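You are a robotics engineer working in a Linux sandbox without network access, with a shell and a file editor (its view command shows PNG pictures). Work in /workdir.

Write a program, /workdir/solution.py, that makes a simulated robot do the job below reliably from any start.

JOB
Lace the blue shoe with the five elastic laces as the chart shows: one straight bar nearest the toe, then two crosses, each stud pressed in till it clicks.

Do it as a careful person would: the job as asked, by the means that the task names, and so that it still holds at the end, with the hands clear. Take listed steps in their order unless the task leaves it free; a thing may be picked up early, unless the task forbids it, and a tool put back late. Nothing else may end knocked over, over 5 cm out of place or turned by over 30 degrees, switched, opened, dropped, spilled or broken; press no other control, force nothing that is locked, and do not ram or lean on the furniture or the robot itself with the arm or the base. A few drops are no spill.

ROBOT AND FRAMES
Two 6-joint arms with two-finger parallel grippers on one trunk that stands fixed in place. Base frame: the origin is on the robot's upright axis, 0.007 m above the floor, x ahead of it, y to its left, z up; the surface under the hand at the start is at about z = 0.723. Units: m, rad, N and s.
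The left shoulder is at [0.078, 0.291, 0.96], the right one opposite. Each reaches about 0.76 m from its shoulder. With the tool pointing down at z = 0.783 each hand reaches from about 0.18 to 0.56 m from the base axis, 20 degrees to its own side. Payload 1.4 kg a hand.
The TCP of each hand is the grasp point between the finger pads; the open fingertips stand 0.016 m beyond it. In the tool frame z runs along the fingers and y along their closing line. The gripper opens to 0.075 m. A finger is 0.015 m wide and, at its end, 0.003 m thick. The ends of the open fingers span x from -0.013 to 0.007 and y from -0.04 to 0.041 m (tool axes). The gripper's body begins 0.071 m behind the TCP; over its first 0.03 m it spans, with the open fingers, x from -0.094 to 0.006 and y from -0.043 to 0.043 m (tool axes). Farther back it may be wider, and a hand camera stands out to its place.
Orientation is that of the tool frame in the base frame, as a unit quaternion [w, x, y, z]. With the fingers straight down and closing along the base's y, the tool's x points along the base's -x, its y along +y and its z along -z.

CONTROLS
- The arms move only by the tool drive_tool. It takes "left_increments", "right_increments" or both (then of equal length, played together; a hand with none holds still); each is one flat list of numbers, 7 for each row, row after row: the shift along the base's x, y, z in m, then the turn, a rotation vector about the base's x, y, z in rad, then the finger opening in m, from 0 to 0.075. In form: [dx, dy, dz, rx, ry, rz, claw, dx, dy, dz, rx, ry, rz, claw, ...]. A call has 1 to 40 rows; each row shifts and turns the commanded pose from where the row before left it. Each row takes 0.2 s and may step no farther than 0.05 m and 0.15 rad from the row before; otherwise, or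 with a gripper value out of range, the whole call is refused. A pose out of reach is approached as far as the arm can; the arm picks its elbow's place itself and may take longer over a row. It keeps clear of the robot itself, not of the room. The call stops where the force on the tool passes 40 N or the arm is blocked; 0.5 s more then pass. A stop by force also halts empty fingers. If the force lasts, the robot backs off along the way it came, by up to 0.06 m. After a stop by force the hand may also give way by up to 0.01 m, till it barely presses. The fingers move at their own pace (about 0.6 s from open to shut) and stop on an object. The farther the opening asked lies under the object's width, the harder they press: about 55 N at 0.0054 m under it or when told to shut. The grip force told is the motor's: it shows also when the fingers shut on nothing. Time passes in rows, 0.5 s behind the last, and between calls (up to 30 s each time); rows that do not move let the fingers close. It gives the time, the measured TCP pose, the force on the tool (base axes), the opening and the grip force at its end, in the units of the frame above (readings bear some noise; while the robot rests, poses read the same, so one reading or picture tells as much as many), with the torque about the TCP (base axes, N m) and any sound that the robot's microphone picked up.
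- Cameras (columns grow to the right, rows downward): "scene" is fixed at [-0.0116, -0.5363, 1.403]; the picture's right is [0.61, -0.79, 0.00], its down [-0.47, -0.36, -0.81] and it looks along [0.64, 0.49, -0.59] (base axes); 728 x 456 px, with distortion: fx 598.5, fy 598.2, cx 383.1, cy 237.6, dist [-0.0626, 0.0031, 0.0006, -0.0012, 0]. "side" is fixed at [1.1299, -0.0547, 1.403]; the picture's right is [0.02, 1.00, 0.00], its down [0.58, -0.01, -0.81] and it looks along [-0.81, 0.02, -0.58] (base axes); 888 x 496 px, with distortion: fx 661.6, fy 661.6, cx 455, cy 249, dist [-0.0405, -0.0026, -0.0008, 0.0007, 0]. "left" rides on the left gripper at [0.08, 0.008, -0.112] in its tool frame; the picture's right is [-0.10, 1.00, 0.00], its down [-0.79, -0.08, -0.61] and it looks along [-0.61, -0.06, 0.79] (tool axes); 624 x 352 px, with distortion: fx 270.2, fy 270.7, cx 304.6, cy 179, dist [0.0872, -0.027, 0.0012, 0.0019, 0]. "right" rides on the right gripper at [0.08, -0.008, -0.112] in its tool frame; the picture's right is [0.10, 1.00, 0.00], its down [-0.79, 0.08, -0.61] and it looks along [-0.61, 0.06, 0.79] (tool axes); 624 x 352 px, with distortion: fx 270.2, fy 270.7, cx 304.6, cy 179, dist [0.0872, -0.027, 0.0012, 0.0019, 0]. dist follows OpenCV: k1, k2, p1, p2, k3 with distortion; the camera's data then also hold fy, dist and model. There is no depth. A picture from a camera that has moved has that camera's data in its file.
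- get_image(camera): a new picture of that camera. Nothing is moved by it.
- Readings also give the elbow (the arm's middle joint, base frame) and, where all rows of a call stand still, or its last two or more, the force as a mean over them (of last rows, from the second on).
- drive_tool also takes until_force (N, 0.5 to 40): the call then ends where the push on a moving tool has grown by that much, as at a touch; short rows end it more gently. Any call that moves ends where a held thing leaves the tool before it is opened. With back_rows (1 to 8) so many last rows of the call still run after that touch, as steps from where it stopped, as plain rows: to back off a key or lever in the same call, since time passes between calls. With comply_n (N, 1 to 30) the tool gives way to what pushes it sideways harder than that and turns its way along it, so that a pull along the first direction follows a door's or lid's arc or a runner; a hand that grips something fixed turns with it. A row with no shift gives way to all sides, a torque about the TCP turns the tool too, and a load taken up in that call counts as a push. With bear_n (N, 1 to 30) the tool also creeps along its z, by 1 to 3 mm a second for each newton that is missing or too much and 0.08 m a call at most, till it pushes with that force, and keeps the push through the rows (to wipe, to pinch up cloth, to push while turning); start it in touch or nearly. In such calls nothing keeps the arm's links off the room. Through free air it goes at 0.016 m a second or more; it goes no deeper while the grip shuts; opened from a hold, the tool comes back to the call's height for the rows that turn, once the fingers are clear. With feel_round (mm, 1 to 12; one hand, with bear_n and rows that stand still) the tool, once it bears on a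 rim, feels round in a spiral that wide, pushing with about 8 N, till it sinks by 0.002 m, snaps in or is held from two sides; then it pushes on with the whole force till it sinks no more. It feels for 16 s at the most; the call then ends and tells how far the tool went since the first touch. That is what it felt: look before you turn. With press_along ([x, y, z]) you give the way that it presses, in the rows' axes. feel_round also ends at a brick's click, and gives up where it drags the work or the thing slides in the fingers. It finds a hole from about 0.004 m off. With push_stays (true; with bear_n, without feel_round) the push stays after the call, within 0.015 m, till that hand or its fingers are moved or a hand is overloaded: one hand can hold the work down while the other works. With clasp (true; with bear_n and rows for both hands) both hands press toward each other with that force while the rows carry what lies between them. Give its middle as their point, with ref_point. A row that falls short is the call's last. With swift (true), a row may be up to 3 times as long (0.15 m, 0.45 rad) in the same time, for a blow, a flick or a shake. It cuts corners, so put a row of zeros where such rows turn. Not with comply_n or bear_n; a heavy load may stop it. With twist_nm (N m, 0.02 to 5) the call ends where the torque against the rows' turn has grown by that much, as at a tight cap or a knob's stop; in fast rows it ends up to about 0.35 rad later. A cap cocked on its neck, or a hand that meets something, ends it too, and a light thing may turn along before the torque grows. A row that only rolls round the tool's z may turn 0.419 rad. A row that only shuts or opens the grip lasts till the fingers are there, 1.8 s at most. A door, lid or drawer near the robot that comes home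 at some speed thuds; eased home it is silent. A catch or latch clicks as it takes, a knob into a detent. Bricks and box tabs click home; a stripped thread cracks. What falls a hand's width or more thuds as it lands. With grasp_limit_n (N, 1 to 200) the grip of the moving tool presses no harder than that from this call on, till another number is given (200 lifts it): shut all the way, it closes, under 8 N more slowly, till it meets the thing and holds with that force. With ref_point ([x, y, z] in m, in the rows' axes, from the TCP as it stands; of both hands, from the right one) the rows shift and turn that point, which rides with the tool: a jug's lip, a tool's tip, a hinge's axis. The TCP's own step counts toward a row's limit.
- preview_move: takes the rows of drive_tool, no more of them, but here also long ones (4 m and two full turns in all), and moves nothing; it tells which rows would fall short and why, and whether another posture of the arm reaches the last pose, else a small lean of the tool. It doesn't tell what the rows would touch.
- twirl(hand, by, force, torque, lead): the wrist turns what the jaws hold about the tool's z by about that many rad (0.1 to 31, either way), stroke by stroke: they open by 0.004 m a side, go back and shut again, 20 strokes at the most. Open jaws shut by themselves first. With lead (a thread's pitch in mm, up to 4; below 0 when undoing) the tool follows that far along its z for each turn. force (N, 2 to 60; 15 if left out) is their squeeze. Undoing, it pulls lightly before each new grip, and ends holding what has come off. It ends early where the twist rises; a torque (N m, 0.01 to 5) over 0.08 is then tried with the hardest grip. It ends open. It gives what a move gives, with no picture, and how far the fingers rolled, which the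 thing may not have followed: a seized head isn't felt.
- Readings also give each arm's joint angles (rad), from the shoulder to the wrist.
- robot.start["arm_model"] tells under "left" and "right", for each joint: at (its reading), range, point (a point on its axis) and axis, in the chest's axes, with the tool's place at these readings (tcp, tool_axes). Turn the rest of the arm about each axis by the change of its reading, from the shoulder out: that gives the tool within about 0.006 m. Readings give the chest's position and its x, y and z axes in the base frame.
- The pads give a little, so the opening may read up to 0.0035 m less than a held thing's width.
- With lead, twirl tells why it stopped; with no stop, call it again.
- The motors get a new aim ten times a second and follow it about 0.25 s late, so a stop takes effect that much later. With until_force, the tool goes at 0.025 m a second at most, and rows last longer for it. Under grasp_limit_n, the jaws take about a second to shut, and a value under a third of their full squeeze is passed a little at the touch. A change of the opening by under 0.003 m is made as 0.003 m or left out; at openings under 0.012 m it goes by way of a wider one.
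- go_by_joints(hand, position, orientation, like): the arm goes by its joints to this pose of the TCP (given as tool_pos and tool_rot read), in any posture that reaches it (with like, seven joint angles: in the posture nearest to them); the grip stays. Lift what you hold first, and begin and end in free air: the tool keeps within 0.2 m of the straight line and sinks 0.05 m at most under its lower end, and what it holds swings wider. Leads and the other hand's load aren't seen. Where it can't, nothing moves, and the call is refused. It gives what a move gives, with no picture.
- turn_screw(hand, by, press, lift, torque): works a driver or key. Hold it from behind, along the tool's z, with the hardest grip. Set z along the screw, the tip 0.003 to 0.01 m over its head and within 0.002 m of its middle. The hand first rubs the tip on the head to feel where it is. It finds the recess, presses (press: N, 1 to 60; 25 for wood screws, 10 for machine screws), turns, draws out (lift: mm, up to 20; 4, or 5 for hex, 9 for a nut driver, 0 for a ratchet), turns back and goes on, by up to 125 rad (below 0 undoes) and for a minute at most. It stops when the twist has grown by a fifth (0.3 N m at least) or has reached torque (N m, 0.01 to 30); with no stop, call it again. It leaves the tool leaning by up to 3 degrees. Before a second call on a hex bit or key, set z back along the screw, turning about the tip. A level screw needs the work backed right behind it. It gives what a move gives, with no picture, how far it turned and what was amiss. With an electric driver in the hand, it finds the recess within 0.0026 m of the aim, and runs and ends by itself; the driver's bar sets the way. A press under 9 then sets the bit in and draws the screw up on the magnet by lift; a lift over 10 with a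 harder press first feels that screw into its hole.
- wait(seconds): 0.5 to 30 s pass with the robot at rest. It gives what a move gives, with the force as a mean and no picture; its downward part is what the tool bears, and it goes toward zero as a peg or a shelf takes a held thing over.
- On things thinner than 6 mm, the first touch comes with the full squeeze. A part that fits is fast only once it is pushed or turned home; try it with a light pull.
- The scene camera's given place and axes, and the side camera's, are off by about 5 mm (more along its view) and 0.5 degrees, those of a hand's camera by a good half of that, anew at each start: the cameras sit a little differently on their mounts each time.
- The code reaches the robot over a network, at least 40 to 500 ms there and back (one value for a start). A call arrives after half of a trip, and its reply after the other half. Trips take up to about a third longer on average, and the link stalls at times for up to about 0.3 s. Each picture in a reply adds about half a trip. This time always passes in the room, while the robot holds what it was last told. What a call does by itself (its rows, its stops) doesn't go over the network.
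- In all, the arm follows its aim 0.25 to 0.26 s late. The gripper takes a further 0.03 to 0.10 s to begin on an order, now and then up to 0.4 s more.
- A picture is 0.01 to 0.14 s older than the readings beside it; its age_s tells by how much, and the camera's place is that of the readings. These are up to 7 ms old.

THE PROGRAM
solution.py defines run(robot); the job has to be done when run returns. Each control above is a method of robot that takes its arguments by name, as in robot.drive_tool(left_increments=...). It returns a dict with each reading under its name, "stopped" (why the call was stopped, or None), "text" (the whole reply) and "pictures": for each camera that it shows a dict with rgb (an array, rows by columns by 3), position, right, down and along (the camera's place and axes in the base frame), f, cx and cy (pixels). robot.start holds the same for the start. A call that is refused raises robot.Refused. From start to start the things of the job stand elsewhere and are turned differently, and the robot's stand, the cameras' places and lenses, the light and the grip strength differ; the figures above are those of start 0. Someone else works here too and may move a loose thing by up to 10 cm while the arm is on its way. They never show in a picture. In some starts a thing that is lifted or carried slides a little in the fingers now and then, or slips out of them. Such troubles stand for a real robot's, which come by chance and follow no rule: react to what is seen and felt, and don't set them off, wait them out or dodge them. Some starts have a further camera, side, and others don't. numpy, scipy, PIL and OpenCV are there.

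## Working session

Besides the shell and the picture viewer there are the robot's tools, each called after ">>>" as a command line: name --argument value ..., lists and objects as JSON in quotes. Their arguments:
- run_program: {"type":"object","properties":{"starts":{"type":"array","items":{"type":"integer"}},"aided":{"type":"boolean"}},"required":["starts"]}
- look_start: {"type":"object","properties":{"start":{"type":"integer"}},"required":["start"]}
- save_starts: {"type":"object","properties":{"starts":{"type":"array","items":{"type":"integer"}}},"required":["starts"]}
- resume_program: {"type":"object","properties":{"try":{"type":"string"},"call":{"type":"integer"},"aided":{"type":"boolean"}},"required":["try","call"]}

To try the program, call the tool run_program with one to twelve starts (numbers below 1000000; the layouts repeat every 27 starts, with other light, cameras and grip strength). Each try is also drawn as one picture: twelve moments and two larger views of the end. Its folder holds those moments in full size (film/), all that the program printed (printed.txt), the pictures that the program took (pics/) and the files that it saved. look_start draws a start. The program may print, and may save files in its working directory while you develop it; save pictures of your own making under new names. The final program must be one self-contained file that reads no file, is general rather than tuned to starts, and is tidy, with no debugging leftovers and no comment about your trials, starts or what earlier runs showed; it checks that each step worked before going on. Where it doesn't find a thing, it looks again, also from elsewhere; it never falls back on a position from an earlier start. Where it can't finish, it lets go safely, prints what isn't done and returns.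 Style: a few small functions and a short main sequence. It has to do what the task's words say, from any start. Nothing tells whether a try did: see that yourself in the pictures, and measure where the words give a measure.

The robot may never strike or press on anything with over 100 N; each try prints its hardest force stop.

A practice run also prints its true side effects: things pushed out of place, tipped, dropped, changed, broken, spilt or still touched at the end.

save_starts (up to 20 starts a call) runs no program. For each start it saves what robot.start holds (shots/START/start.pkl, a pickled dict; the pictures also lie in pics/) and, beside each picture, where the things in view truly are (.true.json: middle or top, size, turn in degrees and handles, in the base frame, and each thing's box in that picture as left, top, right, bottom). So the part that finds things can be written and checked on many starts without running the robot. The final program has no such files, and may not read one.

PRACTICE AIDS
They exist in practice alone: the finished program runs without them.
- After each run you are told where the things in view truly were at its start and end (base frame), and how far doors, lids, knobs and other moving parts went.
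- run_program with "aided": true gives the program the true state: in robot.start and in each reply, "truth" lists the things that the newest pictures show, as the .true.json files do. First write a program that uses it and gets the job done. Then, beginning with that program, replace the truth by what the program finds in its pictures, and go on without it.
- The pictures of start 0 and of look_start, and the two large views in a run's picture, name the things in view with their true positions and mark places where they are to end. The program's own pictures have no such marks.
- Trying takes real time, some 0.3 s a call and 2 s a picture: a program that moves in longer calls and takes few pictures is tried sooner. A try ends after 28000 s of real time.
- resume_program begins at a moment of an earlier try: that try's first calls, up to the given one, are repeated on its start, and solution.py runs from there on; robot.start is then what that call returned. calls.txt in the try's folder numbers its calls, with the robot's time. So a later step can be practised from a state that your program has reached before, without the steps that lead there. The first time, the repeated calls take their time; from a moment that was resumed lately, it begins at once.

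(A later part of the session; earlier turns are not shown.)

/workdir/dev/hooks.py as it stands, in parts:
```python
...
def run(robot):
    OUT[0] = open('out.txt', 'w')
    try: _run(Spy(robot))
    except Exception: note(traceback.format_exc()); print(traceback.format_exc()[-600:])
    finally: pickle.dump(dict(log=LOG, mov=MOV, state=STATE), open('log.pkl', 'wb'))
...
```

```bash
cd /workdir; cat > dev/o.sh <<'E'
#!/bin/bash
# o.sh run[:start] [tail]
r=$(printf %03d ${1%%:*}); s=''; [[ $1 == *:* ]] && s=start${1##*:}
grep -vE "^  \[.*  $|^survey|^settle|^   best (for the|to look).* 0\.[0-9]+$" /workdir/runs/${r}_*$s/out.txt | cut -c1-${3:-190} | tail -${2:-60}
E
chmod +x dev/o.sh; dev/o.sh 19
```

```text
camera left [-1.54  1.47  4.39 -0.23  1.04 -6.93] 0.992
camera right [ 0.43  0.43  2.08 -6.87 -1.3   7.53] 0.897
calibrated left [ -0.01  -9.91 -11.29 -56.49 -13.76   4.02   0.06   0.01   0.05  20.95 -13.56  19.66 -19.97] 9 0.403
calibrated left [ -0.   -53.02  -2.26 -10.06 -17.03  -3.44  -0.78  -0.86   1.16  -8.52   1.25  14.35 -13.77] 17 0.393
calibrated left [ -0.   -50.97  17.23 -25.88 -23.85  -8.53   0.35  -2.09   1.81  -4.29  -1.8   -6.74  -1.67] 26 0.513
calibrated left [ -0.   -21.57  -3.92 -31.1  -39.75 -20.31   0.1   -1.11   1.98   2.2   -4.55  -8.11  -7.33] 33 0.63
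calibrated left [  0.   -19.81   1.32 -39.7  -39.6  -19.64   1.     0.11   3.4    0.45   1.27  -3.27  -0.49] 42 0.663
calibrated right [ -0.     2.46   2.29   2.98  -0.41  -0.42   0.02  -0.     0.04   9.81   2.13   8.41 -36.14] 10 0.057
calibrated right [ 0.    6.21  2.03  5.81  0.85 -2.36 -0.02 -0.12 -0.   -1.31 -0.43 -1.46  2.34] 19 0.12
calibrated right [ 0.   15.44  4.5  -5.37 10.79 -6.78 -0.38  0.44 -1.4   1.88 -2.28 -3.11  8.85] 28 0.187
calibrated right [  0.    22.11   9.57 -16.23  14.32 -12.69  -0.44   0.69  -1.81   0.66  -0.91  -3.45   9.11] 37 0.203
calibrated right [  0.    26.86  21.91 -34.95  23.85 -22.79  -0.97   0.73  -2.41   0.66  -2.64  -3.27  14.08] 45 0.429
calibrated right [ -0.    29.44  19.11 -34.63  24.15 -30.69  -0.05   0.92  -2.48  -0.33  -0.13  -0.48   8.96] 52 0.498
calibrated right [  0.    32.97  21.29 -37.15  23.91 -28.62  -0.47   0.75  -2.94  -0.14  -0.    -1.48  -2.4 ] 59 0.422
calibrated right [  0.    36.17  23.65 -40.06  23.51 -30.46  -0.72   0.61  -3.39  -0.2   -0.03  -1.45   1.11] 67 0.396
STATE 36
   best at the holder 0.238
close_on [ 0.45 -0.68 -0.65] [0.06 0.05 1.  ] 0.942
close_on [ 0.85 -0.2   0.71] [ 0.08 -0.03  1.  ] 0.94
held [ 0.21 -0.08 15.98] [0.46 0.01 0.89] 0.46 was [ 0.54  0.08 15.71] [0.51 0.03 0.86]
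held [ 0.27 -0.08 16.4 ] [0.56 0.01 0.83] 0.527 was [ 0.21 -0.   15.98] [0.46 0.   0.89]
   best for the right hand to get there 1.161
   best to look 1.259
   best for the right hand to get there 5.412
  [59] r t=153.1 lag [ -493   206  -122    71 -1130  -652] F [-10.8, -6.7, -2.4] w 0.05 0.1  ['right hand out of reach, approached as far as the arm can: row 10 (row 10: the arm would meet t
Traceback (most recent call last):
  File "solution.py", line 1155, in run
    try: _run(Spy(robot))
         ~~~~^^^^^^^^^^^^
  File "solution.py", line 1107, in run
    lace(job, first, second)
    ~~~~^^^^^^^^^^^^^^^^^^^^
  File "solution.py", line 1083, in lace
    hand_over(job, job.left, seating_costs(job, first, second, GRASPS).min(1) + GRASP_COSTS)
    ~~~~~~~~~^^^^^^^^^^^^^^^^^^^^^^^^^^^^^^^^^^^^^^^^^^^^^^^^^^^^^^^^^^^^^^^^^^^^^^^^^^^^^^^
  File "solution.py", line 982, in hand_over
    views = [peek(job, taker, dangling.p, unit(ahead * AHEAD - toward - down * UP), 0.06)
             ~~~~^^^^^^^^^^^^^^^^^^^^^^^^^^^^^^^^^^^^^^^^^^^^^^^^^^^^^^^^^^^^^^^^^^^^^^^^
  File "solution.py", line 805, in peek
    travel(job, arm, tools[best_of(cost, "to look")])
    ~~~~~~^^^^^^^^^^^^^^^^^^^^^^^^^^^^^^^^^^^^^^^^^^^
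  File "solution.py", line 794, in travel
    arm.follow(paths[best_of(np.array(costs) / 3, f"for the {arm.side} hand to get there")])
    ~~~~~~~~~~^^^^^^^^^^^^^^^^^^^^^^^^^^^^^^^^^^^^^^^^^^^^^^^^^^^^^^^^^^^^^^^^^^^^^^^^^^^^^^
  File "solution.py", line 247, in follow
    self.drive(commands[1:] + easing, **options)
    ~~~~~~~~~~^^^^^^^^^^^^^^^^^^^^^^^^^^^^^^^^^^
  File "solution.py", line 222, in drive
    raise Trouble(f"the {self.side} arm was stopped")
<run_path>.Trouble: the right arm was stopped
```

```bash
cd /workdir && wc -l src/*.py dev/* && cat src/a_base.py src/b_arm.py
```

```text
     123 src/a_base.py
     302 src/b_arm.py
     112 src/c_shoe.py
     107 src/d_stud.py
      79 src/e_find.py
     120 src/f_plan.py
      75 src/g_survey.py
     155 src/h_skills.py
      34 src/i_main.py
       4 dev/X0.npy
       3 dev/X1.npz
       2 dev/X2.npz
      32 dev/ba0.py
      50 dev/ba1.py
      65 dev/ba2.py
   34646 dev/cost.npz
      30 dev/e1.py
      26 dev/e2.py
      21 dev/e3.py
      25 dev/e4.py
      48 dev/fing.py
      54 dev/hooks.py
      34 dev/lib0.py
      74 dev/lib1.py
      55 dev/lib2.py
       2 dev/mk.sh
      18 dev/mont.py
       4 dev/o.sh
      27 dev/off.py
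      29 dev/show.py
       5 dev/st.py
      30 dev/surf.py
   13300 dev/views.pkl
       4 dev/x0.py
      27 dev/x1.py
      14 dev/x2.py
      23 dev/x3.py
      58 dev/x4.py
      13 dev/x5.py
      16 dev/x6.py
   49846 total
"""Lace the blue shoe with five elastic laces: a bar at the toe, then two crosses.

One hand lifts a lace out of the holder, the right hand takes the stud that dangles
and presses it into its eyelet, then picks the other stud off the shoe and presses
that in too. Every step is aimed and checked with the hand cameras.
"""
import copy

import cv2
import numpy as np
from scipy.ndimage import map_coordinates
from scipy.optimize import least_squares
from scipy.spatial import cKDTree
from scipy.spatial.transform import Rotation

MM = 1e-3
DEG = np.pi / 180
AHEAD, LEFT, UP = np.eye(3)


class Trouble(Exception):
    """A step did not work out."""


# ---------------------------------------------------------------- geometry

def norm(v):
    return np.linalg.norm(v, axis=-1)


def dot(a, b):
    return (a * b).sum(-1)


def unit(v):
    v = np.asarray(v, float)
    return v / np.maximum(norm(v), 1e-12)[..., None]


def turn(rotvec):
    rotvec = np.asarray(rotvec, float)
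    return Rotation.from_rotvec(rotvec.reshape(-1, 3)).as_matrix().reshape(rotvec.shape + (3,))


def rotvec(R):
    return Rotation.from_matrix(R.reshape(-1, 3, 3)).as_rotvec().reshape(R.shape[:-1])


def axes(z, x):
    """Rotation with this z axis and its x axis as near to x as can be."""
    z, x = np.broadcast_arrays(unit(z), np.asarray(x, float))
    x = unit(x - z * dot(x, z)[..., None])
    return np.stack([x, np.cross(z, x), z], -1)


def grid(*ranges):
    return np.stack(np.meshgrid(*ranges, indexing="ij"), -1).reshape(-1, len(ranges))


def circle(radius, count):
    angle = np.arange(count) * 2 * np.pi / count
    return radius * np.stack([np.cos(angle), np.sin(angle), 0 * angle], -1)


def sphere(count):
    z, angle = np.linspace(-1, 1, count + 2)[1:-1], 2.39996 * np.arange(count)
    return np.c_[np.sqrt(1 - z * z) * np.cos(angle), np.sqrt(1 - z * z) * np.sin(angle), z]


class Pose:
    """A rigid transform, or an array of them."""

    def __init__(self, p=(0, 0, 0), R=np.eye(3)):
        p = np.asarray(p, float)
        shape = np.broadcast_shapes(p.shape[:-1], R.shape[:-2])
        self.p = np.array(np.broadcast_to(p, shape + (3,)))
        self.R = np.array(np.broadcast_to(R, shape + (3, 3)))
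        self.x, self.y, self.z = np.moveaxis(self.R, -1, 0)

    def __matmul__(self, other):
        return Pose(self.p + (self.R @ other.p[..., None])[..., 0], self.R @ other.R)

    def __call__(self, points):
        return points @ np.swapaxes(self.R, -1, -2) + (self.p[..., None, :] if np.ndim(points) > 1 else self.p)

    def __getitem__(self, index):
        return Pose(self.p[index], self.R[index])

    def __add__(self, shift):
        return Pose(self.p + shift, self.R)

    def inverse(self):
        back = np.swapaxes(self.R, -1, -2)
        return Pose(-(back @ self.p[..., None])[..., 0], back)

    def nudged(self, change):
        return Pose(self.p + change[..., :3], turn(change[..., 3:]) @ self.R)


def slid(thing, change):
    """A level thing shifted and turned by (x, y, z, yaw)."""
    return Pose(thing.p + change[..., :3], turn(UP * change[..., 3:]) @ thing.R)


def fit(residuals, spread, guess=None, rounds=25):
    """Robust least squares for parameters expected within `spread` of zero."""
    spread = np.asarray(spread, float)
    start = np.zeros(len(spread)) if guess is None else guess / spread
    found = least_squares(lambda x: np.r_[np.ravel(residuals(x * spread)), x], start,
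                          loss="soft_l1", max_nfev=rounds, ftol=1e-5)
    return found.x * spread


def anneal(score, tries, spread, rounds=15, keep=60):
    """The parameters with the best score, and that score, bred from `tries` by ever smaller random steps."""
    dice = np.random.default_rng(0)
    for size in np.geomspace(1, 0.03, rounds):
        scores = np.concatenate([score(part) for part in np.array_split(tries, len(tries) // 4000 + 1)])
        best = tries[np.argsort(-scores)[:keep]]
        tries = np.vstack([best, *(best + size * dice.normal(0, spread, (12, *best.shape)))])
    return best[0], scores.max()


# ---------------------------------------------------------------- arms

SHOULDER_OUT, UPPER_ARM, FOREARM, FOREARM_BEND, WRIST = 0.02, 0.264, 0.25224, 0.2402, 0.074
TCP_FROM_WRIST = np.array([0.044, 0, 0.1663])
JOINTS = [0, 1, 3, 4, 5, 6]
STIFFNESS = np.array([80, 80, 80, 12, 12, 11])
FRICTION_LAG = np.array([[7, 22, 14, 12, 19, 14], [-7, -29, -18, -14, -16, -14]]) * 1e-3
GEAR_PLAY = np.array([2.3, 1, 0.5, 0.8, 2.1, 3.3]) * 1e-3


class Arm:
    """Kinematics and motion of one arm. Joint friction is met by commanding each joint a little ahead."""

    def __init__(self, robot, side):
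        self.robot, self.side = robot, side
        self.sign = 1 if side == "right" else -1
        self.base = np.array([0.06, -0.3 * self.sign, 0.96])
        self.low, self.high = np.array(robot.start["arm_model"][side]["range"])[JOINTS].T
        self.offset, self.shift = np.zeros(6), np.zeros(3)
        self.lag = FRICTION_LAG.copy()
        self.mount = self.held = None
        self.claw = 0.075
        self.command = np.array(robot.start[side + "_joint angles"])[JOINTS]
        self.read(robot.start)

    def forward(self, q):
        q = np.moveaxis(q, -1, 0)[..., None]
        out = AHEAD * np.cos(q[0]) + LEFT * np.sin(self.sign * q[0])

        def link(angle):
            return out * np.sin(angle) + UP * np.cos(angle)

        pitch = q[1] + q[2] + q[3]
        wrist = (self.base + SHOULDER_OUT * out + UPPER_ARM * link(q[1])
                 + FOREARM * link(q[1] + q[2] - FOREARM_BEND) + WRIST * link(pitch))
        z = link(pitch) * np.sin(q[4]) + self.sign * np.cross(UP, out) * np.cos(q[4])
        x = link(pitch + np.pi / 2)
        R = axes(z, x * np.cos(q[5]) + self.sign * np.cross(z, x) * np.sin(q[5]))
        return Pose(wrist + R @ TCP_FROM_WRIST, R)

    def solve(self, pose):
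        """Joint readings for a true pose, and the angle to spare before a limit (below 0: out of reach)."""
        wrist = pose.p - pose.R @ (TCP_FROM_WRIST + self.shift) - self.base
        out = unit(wrist * [1, 1, 0])
        pitch = np.arctan2(dot(pose.z, out), pose.z[..., 2]) % (2 * np.pi)
        x = out * np.cos(pitch)[..., None] - UP * np.sin(pitch)[..., None]
        roll = self.sign * np.arctan2(dot(np.cross(x, pose.x), pose.z), dot(x, pose.x))
        swing = np.arccos(np.clip(self.sign * dot(pose.z, np.cross(UP, out)), -1, 1))
        far = dot(wrist, out) - SHOULDER_OUT - WRIST * np.sin(pitch)
        high = wrist[..., 2] - WRIST * np.cos(pitch)
        stretch = (far ** 2 + high ** 2 - UPPER_ARM ** 2 - FOREARM ** 2) / (2 * UPPER_ARM * FOREARM)
        bend = np.arccos(np.clip(stretch, -1, 0.955))
        lift = np.arctan2(far, high) - np.arctan2(FOREARM * np.sin(bend), UPPER_ARM + FOREARM * np.cos(bend))
        elbow = bend + FOREARM_BEND
        q = np.stack([self.sign * np.arctan2(out[..., 1], out[..., 0]), lift, elbow,
                      pitch - lift - elbow, swing, roll], -1) - self.offset
        spare = np.minimum(q - self.low, self.high - q).min(-1)
        return q, np.minimum.reduce([spare, 3 * (0.957 - stretch), np.sin(swing) - 0.35])

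    def jacobian(self, q):
        here, moved = self.forward(q), self.forward(q + 1e-5 * np.eye(6))
        return np.c_[moved.p - here.p, rotvec(moved.R @ here.R.T)].T / 1e-5

    def true_pose(self, q):
        return self.forward(q + self.offset) @ Pose(self.shift)

    @property
    def pose(self):
        return self.true_pose(self.q)

    def read(self, reply):
        q = np.array(reply[self.side + "_joint angles"])[JOINTS]
        J = self.jacobian(q)[:3]
        rest = reply[self.side + "_tool_pos"] - self.forward(q).p
        q += J.T @ np.linalg.solve(J @ J.T + 0.03 * np.eye(3), rest)
        self.q = q - np.clip(self.command - q, -GEAR_PLAY, GEAR_PLAY)
        self.width = reply[self.side + "_grip_width"]
        self.reply = reply

    def drive(self, commands, **options):
        """Send joint commands, one a row, as the tool increments that they amount to."""
        path = [self.command]
        for q in np.clip(commands, self.low + 0.02, self.high - 0.02):
            a, b = self.forward(path[-1]), self.forward(q)
            parts = int(max(norm(b.p - a.p) / 0.045, norm(rotvec(b.R @ a.R.T)) / 0.135)) + 1
            path += list(np.linspace(path[-1], q, parts + 1)[1:])
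        poses = self.forward(np.array(path))
        rows = np.c_[np.diff(poses.p, axis=0), rotvec(poses.R[1:] @ poses.inverse().R[:-1]),
                     np.full(len(path) - 1, self.claw)]
        self.heard = ""
        for first in range(0, len(rows), 40):
            options[self.side + "_increments"] = rows[first:first + 40].ravel().tolist()
            self.command = path[min(first + 40, len(rows))]
            self.read(self.robot.drive_tool(**options))
            self.heard += self.reply["text"]
            note_move(self)
            if self.reply["stopped"] or "out of reach" in self.reply["text"]:
                self.anchor()
                raise Trouble(f"the {self.side} arm was stopped")

    def anchor(self):
        """Make the commanded pose known again after the robot has changed it."""
        here = self.forward(self.q)
        self.command = self.q.copy()
        try:
            self.read(self.robot.go_by_joints(
                hand=self.side, position=here.p.tolist(), like=np.insert(self.q, 2, 0).tolist(),
                orientation=np.roll(Rotation.from_matrix(here.R).as_quat(), 1).tolist()))
        except self.robot.Refused:
            pass

    def follow(self, path, **options):
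        """Move through joint readings, and learn how far each joint trails its command."""
        lead, last, commands = self.command - self.q, self.q, [self.command]
        way = np.zeros(6)
        for q in path:
            moving = abs(q - last) > 0.001
            way = np.where(moving, np.sign(q - last), way)
            lead = np.where(moving, np.where(way > 0, *self.lag), lead)
            last = np.where(moving, q, last)
            commands.append(q + lead)
        before, (*commands, end) = self.q, commands
        easing = [end + (commands[-1] - end) * left for left in (0.4, 0.18, 0.07, 0, 0)]
        self.drive(commands[1:] + easing, **options)
        trail = self.command - self.q
        for k, sense in enumerate((1, -1)):
            known = (way == sense) & ((sense * (self.q - before) > 0.002) | (sense * (trail - self.lag[k]) > 0))
            ratio = np.clip(trail / FRICTION_LAG[k], 0.4, 2.0)
            self.lag[k] += 0.35 * known * (ratio * FRICTION_LAG[k] - self.lag[k])

    def line(self, goal, step=0.035, about=np.zeros(3)):
        """Poses on the way to the goal, with the tool's point `about` going straight and easing in."""
        here = self.pose
        shift, spin = goal(about) - here(about), rotvec(goal.R @ here.R.T)
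        count = int(1.25 * max(norm(shift) / step, norm(spin) / 0.125)) + 1
        t = np.interp(np.arange(1, count + 1) / count, [0, 0.6, 0.8, 1], [0, 0.74, 0.93, 1])[:, None]
        R = turn(spin * t) @ here.R
        return Pose(here(about) + shift * t - R @ about, R)

    def move(self, goal, step=0.035, about=np.zeros(3), **options):
        path, spare = self.solve(self.line(goal, step, about))
        if spare[-1] < 0:
            raise Trouble(f"the {self.side} hand cannot reach there")
        self.follow(path, **options)

    def swing(self, goal):
        """Go to a pose by the joints."""
        q, spare = self.solve(goal)
        if spare < 0:
            raise Trouble(f"the {self.side} hand cannot reach there")
        t = np.linspace(0, 1, len(self.line(goal).p) + 3)[1:, None]
        self.follow(self.q + (q - self.q) * t * t * (3 - 2 * t))

    def settle(self, goal, within=0.7 * MM, tries=4):
        """Creep to a pose till the readings agree with it; tells how far off it stays."""
        for _ in range(tries):
            self.move(goal, step=0.008)
            note("settle", (goal.inverse() @ self.pose).p / MM, (self.q - self.solve(goal)[0]) * 1e3)
            if norm(self.pose.p - goal.p) < within:
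                break
        return norm(self.pose.p - goal.p)

    def grip(self, opening, **options):
        self.claw = opening
        self.drive([self.command], **options)

    def look(self):
        view = View(self.robot.get_image(camera=self.side)["pictures"][self.side])
        if self.mount is None:
            self.mount = self.forward(self.q).inverse() @ view.pose
        view.pose, view.q, view.tool, view.width = self.pose @ self.mount, self.q, self.pose, self.width
        note_view(self, view)
        return view


# ---------------------------------------------------------------- pictures

class View:
    """A picture with its camera's pose and lens."""

    def __init__(self, picture):
        self.rgb = np.asarray(picture["rgb"], np.float32)
        self.pose = Pose(picture["position"], axes(picture["along"], picture["right"]))
        self.focal = np.array([picture["f"], picture.get("fy", picture["f"])])
        self.centre = np.array([picture["cx"], picture["cy"]])
        self.dist = np.array(picture.get("dist", np.zeros(5)), float)

    def at(self, pose):
        view = copy.copy(self)
        view.pose = pose
        return view

    def project(self, points):
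        local = (points - self.pose.p) @ self.pose.R
        x, y = np.moveaxis(local[..., :2] / np.maximum(local[..., 2:], 1e-3), -1, 0)
        k1, k2, p1, p2, k3 = self.dist
        r = np.minimum(x * x + y * y, 3)
        gain = 1 + r * (k1 + r * (k2 + r * k3))
        return self.centre + self.focal * np.stack([x * gain + 2 * p1 * x * y + p2 * (r + 2 * x * x),
                                                    y * gain + 2 * p2 * x * y + p1 * (r + 2 * y * y)], -1)

    def rays(self, pixels):
        flat = ((np.asarray(pixels, float) - self.centre) / self.focal).reshape(-1, 1, 2)
        flat = cv2.undistortPoints(flat, np.eye(3), self.dist)[:, 0]
        return unit(np.c_[flat, np.ones(len(flat))] @ self.pose.R.T)

    def pixel_size(self, points):
        return (points - self.pose.p) @ self.pose.z / self.focal[0]


def sample(image, pixels, order=1):
    return map_coordinates(image, [pixels[..., 1], pixels[..., 0]], order=order)


def blur(image, sigma):
    return cv2.GaussianBlur(np.asarray(image, np.float32), (0, 0), sigma)


def edges(image, pixels, normals, span):
    """Where the image rises most steeply along each normal, and how steeply (0 where there is no edge)."""
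    steps = np.arange(-span, span + 0.01, 0.05)
    slope = np.gradient(sample(image, pixels[:, None] + steps[:, None] * normals[:, None], 3), 0.05, axis=1)
    best = slope.argmax(1)
    return pixels + steps[best, None] * normals, slope.max(1) * (abs(steps[best]) < span - 0.12)


# ---------------------------------------------------------------- the hand

# Straight edges of a finger's outline: x, distance from its pad, z (tool frame).
FINGER_EDGES = MM * np.array([[(-36, 1.24, -20), (-8.39, -0.26, 11)], [(-2.5, 0.14, 16), (6.5, 0.11, 16)],
                              [(6.5, 0.11, 16), (6.5, 2.2, 16)], [(6.89, 3.05, 14), (6.87, 6.29, -4)],
                              [(7.15, 8.4, -14), (7.1, 14.33, -28)]])
FINGER_SAMPLES = (24, 8, 3, 16, 12)
FINGERTIP = np.array([1, 0, 15]) * MM
SIGHT = unit([-0.53, 0, 0.85])


def finger_outline(view, width, side):
    """Pixels on the outline of one finger, with their outward normals; the view is in the tool frame."""
    def pixels(slide):
        points = np.vstack([a + (b - a) * (np.arange(1, n + 1)[:, None] / (n + 1) + slide)
                            for (a, b), n in zip(FINGER_EDGES, FINGER_SAMPLES)])
        return view.project((points + LEFT * width / 2) * [1, side, 1])

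    along = pixels(0.01) - pixels(0)
    return pixels(0), unit(along[:, ::-1] * [side, -side])


def calibrate_camera(arm, view):
    """Find where the hand's camera truly sits, from the outline of the open fingers."""
    image = blur(np.log(view.rgb[..., 1] + 10), 0.7)

    def outlines(change):
        return [finger_outline(view.at(arm.mount.nudged(change)), arm.width, side) for side in (-1, 1)]

    def pixels(change):
        return np.vstack([p for p, _ in outlines(change)])

    shifts, rough = grid(range(-18, 19), range(-18, 19))[:, None], []
    for p, n in outlines(np.zeros(6)):
        contrast = sample(image, p + shifts + 1.5 * n) - sample(image, p + shifts - 1.5 * n)
        rough.append(p + shifts[np.minimum(contrast, 0.5).mean(1).argmax()])
    spread = [5 * MM] * 3 + [0.003] * 3
    change = fit(lambda c: (pixels(c) - np.vstack(rough)) / 3, spread)
    for span in (3, 1.5):
        normals = np.vstack([n for _, n in outlines(change)])
        seen, slope = edges(np.exp(image), pixels(change), normals, span)
        change = fit(lambda c: dot(pixels(c) - seen, normals)[slope > 3] / 0.3, spread, change)
    agree = np.mean((abs(dot(pixels(change) - seen, normals)) < 0.5) & (slope > 3))
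    note("camera", arm.side, change * 1e3, agree)
    if agree > 0.8:
        arm.mount = arm.mount.nudged(change)
    return agree > 0.8


def finger_back(z):
    return np.interp(z, [-0.07, -0.055, -0.02, 0.016], [-0.095, -0.085, -0.036, -0.004])


def finger_thickness(z):
    return np.interp(z, [-0.07, -0.012, 0.016], [0.03, 0.0077, 0.0027])


def hand_points(opening):
    """Points on the fingers, the gripper's body, its camera and the wrist (tool frame)."""
    points = []
    for z in np.array([16, 12, 7, 1, -7, -17, -30, -45, -58]) * MM:
        for x in np.linspace(finger_back(z), 0.007, 5):
            points += [(x, side * (opening / 2 + t), z) for side in (-1, 1) for t in (0, finger_thickness(z))]
    return np.vstack([points, grid([-0.094, -0.044, 0.006], [-0.048, 0, 0.048], [-0.071, -0.1]),
                      grid([0.07, 0.11], [-0.024, 0.024], [-0.098, -0.138]),
                      grid([-0.1, -0.005], [-0.04, 0.04], [-0.15, -0.2])])


def finger_distance(points, opening):
    """Distance of points (tool frame) from the nearer finger."""
    x, y, z = np.moveaxis(points, -1, 0)
    inward = abs(y) - opening / 2
    return np.maximum.reduce([x - 0.007, 0.75 * (finger_back(z) - x), z - 0.016,
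                              -inward, inward - finger_thickness(z)])
```

```bash
cd /workdir && cat src/c_shoe.py src/d_stud.py src/e_find.py
```

```text
# ---------------------------------------------------------------- the shoe

# Shoe frame: origin at the root of the tongue, x toward the heel, z up. Eyelets 0 to 4 run
# from the toe to the heel on the side of -y, and 5 to 9 face them.
EYELET_PLACES = MM * np.array([(8.47, 21.85, 10.47), (24.36, 21.75, 18.09), (40.07, 21.38, 26.08),
                               (55.86, 20.51, 33.84), (72.96, 21.92, 35.74)])
EYELET_NORMALS = np.array([(-0.4, 0.123, 0.908), (-0.451, 0.196, 0.871), (-0.45, 0.3, 0.842),
                           (-0.338, 0.497, 0.799), (-0.238, 0.702, 0.672)])
EYELETS = Pose(np.r_[EYELET_PLACES * [1, -1, 1], EYELET_PLACES],
               axes(-np.r_[EYELET_NORMALS * [1, -1, 1], EYELET_NORMALS], AHEAD))
RING_RADIUS = 4.4 * MM
INSTEP = np.array([42, 0, 27]) * MM
TABLE_BELOW_SHOE = 79 * MM

# The upper: at each x, its distance from a line 25 mm under the origin, every 10 degrees from the top down.
UPPER_X = MM * np.array([-78, -62, -40, -20, 0, 10, 25, 40, 55, 70, 85, 100, 130, 175, 200])
UPPER_RADIUS = MM * np.array([
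    [1, 1, 1, 1, 2, 2, 3, 4, 5, 8],
    [20.0, 20.3, 20.8, 21.6, 22.5, 23.8, 25.5, 27.2, 28.6, 30],
    [28.0, 28.5, 29.4, 30.7, 32.2, 34.6, 36.7, 38.2, 39.3, 40],
    [31.0, 31.6, 32.8, 34.4, 36.5, 39.6, 41.9, 43.2, 43.8, 44],
    [34.0, 34.7, 35.9, 37.7, 40.1, 43.3, 45.2, 46.1, 46.3, 46],
    [38.0, 38.6, 39.8, 41.9, 43.5, 44.7, 45.8, 46.7, 46.7, 46],
    [46.0, 46.5, 47.5, 48.8, 49.2, 48.6, 47.1, 46.5, 46.1, 46],
    [54.0, 54.6, 55.1, 54.1, 52.2, 49.4, 46.9, 45.4, 44.4, 44],
    [63.0, 63.1, 61.6, 57.0, 53.6, 48.9, 45.7, 43.4, 41.7, 41],
    [71.0, 70.0, 64.1, 56.9, 51.6, 47.9, 45.2, 42.9, 41.1, 40],
    [80.0, 80.8, 68.2, 58.1, 50.2, 46.1, 43.2, 41.0, 39.5, 39],
    [78.0, 79.4, 74.3, 59.6, 49.2, 43.9, 41.0, 38.9, 37.5, 37],
    [73.0, 75.1, 74.3, 64.1, 47.9, 42.8, 39.0, 36.2, 34.6, 34],
    [87.0, 87.3, 77.2, 59.5, 46.5, 41.5, 37.5, 34.5, 32.6, 32],
    [1, 1, 1, 1, 2, 2, 3, 4, 5, 8]])
UPPER_STEEPNESS = np.sqrt(1 + np.gradient(UPPER_RADIUS, UPPER_X, axis=0).clip(-1, 1) ** 2
                          + np.gradient(np.log(UPPER_RADIUS), 10 * DEG, axis=1).clip(-2, 0.5) ** 2)


def shoe_distance(points):
    """Distance of points (shoe frame) from the shoe and the board that holds it."""
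    x, y, z = np.moveaxis(points, -1, 0)
    where = [np.interp(x, UPPER_X, range(len(UPPER_X))), np.arctan2(abs(y), z + 0.025) / (10 * DEG)]
    radius, steepness = (map_coordinates(table, where, order=1, mode="nearest")
                         for table in (UPPER_RADIUS, UPPER_STEEPNESS))
    beyond = x - x.clip(UPPER_X[0], UPPER_X[-1])
    upper = (np.sqrt(y ** 2 + (z + 0.025) ** 2 + beyond ** 2) - radius) / steepness
    board = np.maximum.reduce([z + 0.038, abs(y) - 0.085, abs(x - 0.06) - 0.18])
    return np.minimum(upper, board)


def facing(view, shoe, eyelets, least):
    placed = shoe @ EYELETS
    return [e for e in eyelets if unit(placed.p[e] - view.pose.p) @ placed.z[e] > least]


def ring_candidates(view, shoe, eyelets, span):
    """Bright rings within `span` pixels of where each eyelet is expected: eyelet numbers and pixels."""
    pad = span + 40
    image = np.pad(blur(np.log(view.rgb[..., :2].min(-1) + 15), 0.5), pad, mode="edge")
    found = []
    for e in facing(view, shoe, eyelets, 0.35):
        eyelet = shoe @ EYELETS[e]
        middle = view.project(eyelet.p)
        if (middle < 0).any() or (middle > view.rgb.shape[1::-1]).any():
            continue
        ring, cloth = (np.array([image[v - span:v + span + 1, u - span:u + span + 1]
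                                 for u, v in view.project(eyelet(circle(r, 12))).round().astype(int) + pad])
                       for r in (3.5 * MM, 5.8 * MM))
        score = blur(np.sort(np.minimum(ring - cloth, 0.7), axis=0)[:10].mean(0), 0.8)
        peaks = np.argwhere((score == cv2.dilate(score, np.ones((7, 7)))) & (score > 0.22))
        found += [(e, *(middle + peak[::-1] - span)) for peak in peaks]
    found = np.reshape(found, (-1, 3))
    return found[:, 0].astype(int), found[:, 1:]


def ring_centre(view, eyelet, pixel):
    """The centre of a ring to a fraction of a pixel, or None where its rim is not clear."""
    rim = view.project(eyelet(circle(RING_RADIUS, 24))) - view.project(eyelet.p)
    normals = unit((np.roll(rim, -1, 0) - np.roll(rim, 1, 0))[:, ::-1] * [1, -1])
    normals *= np.sign(dot(normals, rim))[:, None]
    left, top = np.maximum(pixel.astype(int) - 20, 0)
    patch = view.rgb[top:top + 41, left:left + 41]
    if min(patch.shape[:2]) < 10:
        return None
    pixel = pixel - (left, top)
    for span in (2, 1.3):
        seen, slope = edges(-patch[..., 0], pixel + rim, normals, span)
        outside = pixel + rim + 2 * normals
        clear = (slope > 6) & (sample(patch[..., 2], outside) > 1.2 * sample(patch[..., 0], outside))
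        if clear.sum() < 16:
            return None
        A, b = np.c_[normals, np.ones(24)][clear], dot(seen - pixel - rim, normals)[clear]
        change = np.linalg.lstsq(A, b, rcond=None)[0]
        pixel = pixel + change[:2]
    return pixel + (left, top) if np.std(A @ change - b) < 0.45 else None


def agreeing(number, pixel, expected, span):
    """Of marks found near their expected pixels, those that are off in the same way: {number: pixel}."""
    if not len(number):
        return {}
    shift = pixel - expected[number]
    apart = norm(shift[:, None] - shift) / (2.5 + span / 6)
    best = (np.exp(-apart ** 2).sum(1) - 0.5 * norm(shift) / span).argmax()
    return {int(number[k]): pixel[k] for k in np.argsort(-apart[best]) if apart[best, k] < 1.3}


def find_eyelets(view, shoe, eyelets, span):
    """The eyelets that show near their expected places: {number: pixel}."""
    rough = agreeing(*ring_candidates(view, shoe, eyelets, span), view.project(shoe(EYELETS.p)), span)
    found = {e: ring_centre(view, shoe @ EYELETS[e], pixel) for e, pixel in rough.items()}
    return {e: pixel for e, pixel in found.items() if pixel is not None}


# ---------------------------------------------------------------- studs in pictures

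# Stud frame: origin in the middle of the head, z along the peg, x along the cord.
HEAD_RADIUS, HEAD_HALF, BEVEL = 6 * MM, 5.3 * MM, 0.8 * MM
PEG_RADIUS, PEG_TIP = 1.9 * MM, np.array([0, 0, 11]) * MM
CORD_RADIUS, CORD_LEVEL, LACE_LENGTH = 1.7 * MM, 2.5 * MM, 62 * MM
ZOOM = 3


class Patch:
    """A part of a picture as two maps: the distance to anything orange, and to an edge of it."""

    def __init__(self, view, point, reach):
        self.view, self.size = view, view.pixel_size(point)
        half = int(reach / self.size) + 1
        self.corner = view.project(point).round() - half
        rgb = cv2.getRectSubPix(view.rgb, (2 * half + 1,) * 2, tuple(self.corner + half))
        rgb = blur(cv2.resize(rgb, None, fx=ZOOM, fy=ZOOM, interpolation=cv2.INTER_CUBIC), 1.6)
        self.to_orange = self.distances(warm(rgb))
        lines = cv2.Canny(rgb.clip(0, 255).astype(np.uint8), 10, 20, L2gradient=True) > 0
        self.to_edge = blur(self.distances(lines & (self.to_orange < self.size)), 0.7)

    def distances(self, mask):
        return cv2.distanceTransform((~mask).astype(np.uint8), cv2.DIST_L2, 5).clip(0, 999) * self.size / ZOOM

    def lookup(self, points):
        pixels = (self.view.project(points) - self.corner + 0.5) * ZOOM - 0.5
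        pixels = pixels.clip(0, len(self.to_edge) - 1)
        return sample(self.to_edge, pixels), sample(self.to_orange, pixels, 0)


def stud_outline(stud, eye):
    """Points on the edges of studs as seen from `eye`, and the weight of each as evidence."""
    sight = unit(stud.p - eye)
    along = dot(sight, stud.z)[..., None]
    across, facing_eye = np.sqrt(1 - along ** 2), Pose(stud.p, axes(stud.z, -np.sign(along) * sight))
    arc = (circle(HEAD_RADIUS - BEVEL, 18) + UP * (HEAD_HALF - BEVEL))[np.arange(-4, 5)]
    sides = grid([0], [BEVEL - HEAD_RADIUS, HEAD_RADIUS - BEVEL], [-3 * MM, 0, 3 * MM])
    head = facing_eye(np.r_[arc, -arc, sides, arc * [1, 1, -1], arc * [-1, 1, 1]])

    def aside(points):
        offset = points - stud.p[..., None, :]
        return offset - sight[..., None, :] * dot(offset, sight[..., None, :])[..., None]

    peg = np.r_[grid([0], [-PEG_RADIUS, PEG_RADIUS], [7 * MM, 8.7 * MM]), [PEG_TIP] * 2]
    cord = stud(grid(MM * np.array([8, 10, 12]), [0], [CORD_LEVEL]))
    flank = CORD_RADIUS * unit(np.cross(stud.x, sight))[..., None, :]
    cord_shows = 0.7 * np.clip(norm(aside(cord)) / MM - 7, 0, 1)
    peg_shows = np.clip(((peg[:, 2] - HEAD_HALF) * across - HEAD_RADIUS * abs(along)) / MM + 0.5, 0, 1)
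    apart = np.minimum(3 * across, 1)
    inner = 0.5 * apart * np.minimum(3 * abs(along), 1) * np.ones(9)
    weights = [np.ones(18) + 0 * along, apart * np.ones(6), inner * (along > 0), inner * (along < 0),
               peg_shows, cord_shows, cord_shows]
    points = [head + BEVEL * unit(aside(head)), facing_eye(peg), cord + flank, cord - flank]
    return np.concatenate(points, -2), np.concatenate(weights, -1)


def stud_score(stud, patches, shows=lambda points: 1):
    """How well studs in these poses match the pictures; about 1 for a stud in plain view."""
    total = 0
    for patch in patches:
        points, weights = stud_outline(stud, patch.view.pose.p)
        to_edge, to_orange = patch.lookup(points)
        match = 1.2 / (1 + (to_edge / (0.6 * MM)) ** 2) - 0.2 - np.clip(to_orange / MM - 0.5, 0, 1.5)
        total = total + dot(match, weights * shows(points)) / 26
    return total / len(patches)


def fit_stud(views, guess, shift, spin, **options):
    """The stud's pose within about `shift` and `spin` (along its own axes) of the guess, and its score."""
    patches = [Patch(view, guess.p, 0.02 + 2 * np.max(shift)) for view in views]
    spread = np.r_[shift * np.ones(3), spin * np.ones(3)]

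    def placed(x):
        return guess @ Pose().nudged(x * spread)

    def score(x):
        return stud_score(placed(x), patches, **options) - 0.01 * dot(x, x)

    x, _ = anneal(score, np.random.default_rng(0).normal(size=(4000, 6)), 0.4)
    return placed(x), stud_score(placed(x), patches, **options)


def spot(views, places):
    """Of these places, the one where the pictures most agree on a blob the size of a stud's head."""
    radii = [sample(thickness(view), view.project(places)) * view.pixel_size(places) for view in views]
    fits = -np.minimum(abs(np.array(radii) - HEAD_RADIUS), HEAD_RADIUS).mean(0)
    note("spot", fits.max() * 1e3)
    if fits.max() < -2.5 * MM:
        raise Trouble("no stud is to be seen")
    return places[fits.argmax()]


def find_stud(views, near):
    """The pose of a stud that lies any way round near a place, and its score."""
    patches = [Patch(view, near, 0.025) for view in views]
    tips = np.repeat(sphere(300), 8, 0)
    tries = Pose(near, axes(tips, np.random.default_rng(0).normal(size=tips.shape)))
    scores, found = stud_score(tries, patches), []
    for _ in range(8):
        guess = tries[scores.argmax()]
        scores[tips @ guess.z > 0.75] = -np.inf
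        found.append(fit_stud(views, guess, 1.5 * MM, [0.35, 0.35, 1.5]))
    note("find_stud", [(s.z.round(1).tolist(), round(float(c), 2)) for s, c in sorted(found, key=lambda f: -f[1])[:5]])
    return max(found, key=lambda pair: pair[1])


# ---------------------------------------------------------------- finding the shoe and the holder

# Holder frame: origin amid the studs' heads, x along the laces. Lace k has the studs k and k + 5.
HOLDER_STUDS = Pose(grid([-0.031, 0.031], 0.042 * np.arange(-2, 3), [0]),
                    axes(-UP, np.repeat([AHEAD, -AHEAD], 5, 0)))
TABLE_BELOW_HOLDER = 20 * MM
TABLE_ABOUT = 0.73


def blue(rgb):
    r, g, b = np.moveaxis(rgb, -1, 0)
    return (b > 1.15 * r) & (b > 1.05 * g)


def grey(rgb):
    r, g, b = np.moveaxis(rgb, -1, 0)
    return (rgb.max(-1) < 135) & (g < 1.1 * np.maximum(r, b)) & (np.ptp(rgb, axis=-1) < 0.4 * g)


def warm(rgb):
    r, g, b = np.moveaxis(rgb, -1, 0)
    return (r > 1.15 * g + 3) & (r > 1.5 * b + 4)


def orange(rgb):
    r, g, b = np.moveaxis(rgb, -1, 0)
    return warm(rgb) & (g > 1.3 * b)


def shoe_looks():
    """Points of the shoe on its board, each with the colour test that it should pass (+1) or fail (-1)."""
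    angle = np.arange(10) * 10 * DEG
    half = np.stack(np.broadcast_arrays(UPPER_X[:, None], UPPER_RADIUS * np.sin(angle),
                                        UPPER_RADIUS * np.cos(angle) - 0.025), -1)[1:-1, 1::3].reshape(-1, 3)
    along = np.linspace(-0.09, 0.21, 9)
    return [(np.r_[half, half * [1, -1, 1]], blue, 1), (grid(along, [-0.072, 0.072], [-0.058]), warm, 1),
            (grid(along, [-0.125, 0.125], [-0.079]), blue, -1), (grid(along, [-0.125, 0.125], [-0.079]), warm, -1)]


def holder_looks(laces):
    """The same for the holder with these laces in it."""
    across = HOLDER_STUDS.p[laces, 1]
    between = grid([-0.04, 0, 0.03], 0.042 * np.array([-2.4, -1.5, -0.5, 0.5, 1.5, 2.4]), [-0.006])
    return [(grid([-0.034, -0.028, 0.028, 0.034], np.r_[across - 0.003, across + 0.003], [0]), orange, 1),
            (between, grey, 0.7), (between, warm, -0.5), (grid([-0.08], [-0.08, 0, 0.08], [-0.02]), grey, -0.2),
            (grid([-0.03, 0.03], [-0.135, 0.135], [-0.02]), grey, -0.3)]


def find_thing(views, looks, level):
    """The pose on the table that best gives a thing its looks in the pictures, and how well the best one fits."""
    maps = [[blur(test(view.rgb), 1.2) for _, test, _ in looks] for view in views]

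    def placed(x):
        return slid(Pose([0, 0, level]), x)

    def matches(x):
        return np.maximum(0, [sum(weight * sample(image, view.project(placed(x)(points)), 0).mean(-1)
                                  for image, (points, _, weight) in zip(images, looks))
                              for view, images in zip(views, maps)])

    tries = grid(np.arange(0.25, 0.8, 0.008), np.arange(-0.6, 0.6, 0.008), [0], np.arange(-1, 1.01, 0.125))
    x, _ = anneal(lambda x: (matches(x) ** 2).sum(0) - (x[:, 2] / 0.06) ** 2, tries, [0.006, 0.006, 0.004, 0.06])
    return placed(x), matches(x).max()


def thickness(view):
    """For each pixel, how many pixels it lies inside something orange."""
    return cv2.distanceTransform(warm(blur(view.rgb, 0.6)).astype(np.uint8), cv2.DIST_L2, 5) - 0.8


def find_heads(view, holder, studs, span):
    """The holder's studs that show near their expected places: {number: pixel}."""
    cores = thickness(view) * view.pixel_size(holder.p) > 3.3 * MM
    centres = cv2.connectedComponentsWithStats(cores.astype(np.uint8))[3][1:]
    expected = view.project(holder(HOLDER_STUDS.p))
    k, near = np.nonzero(norm(expected[studs, None] - centres) < span)
    return agreeing(np.array(studs)[k], centres[near], expected, span)
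```

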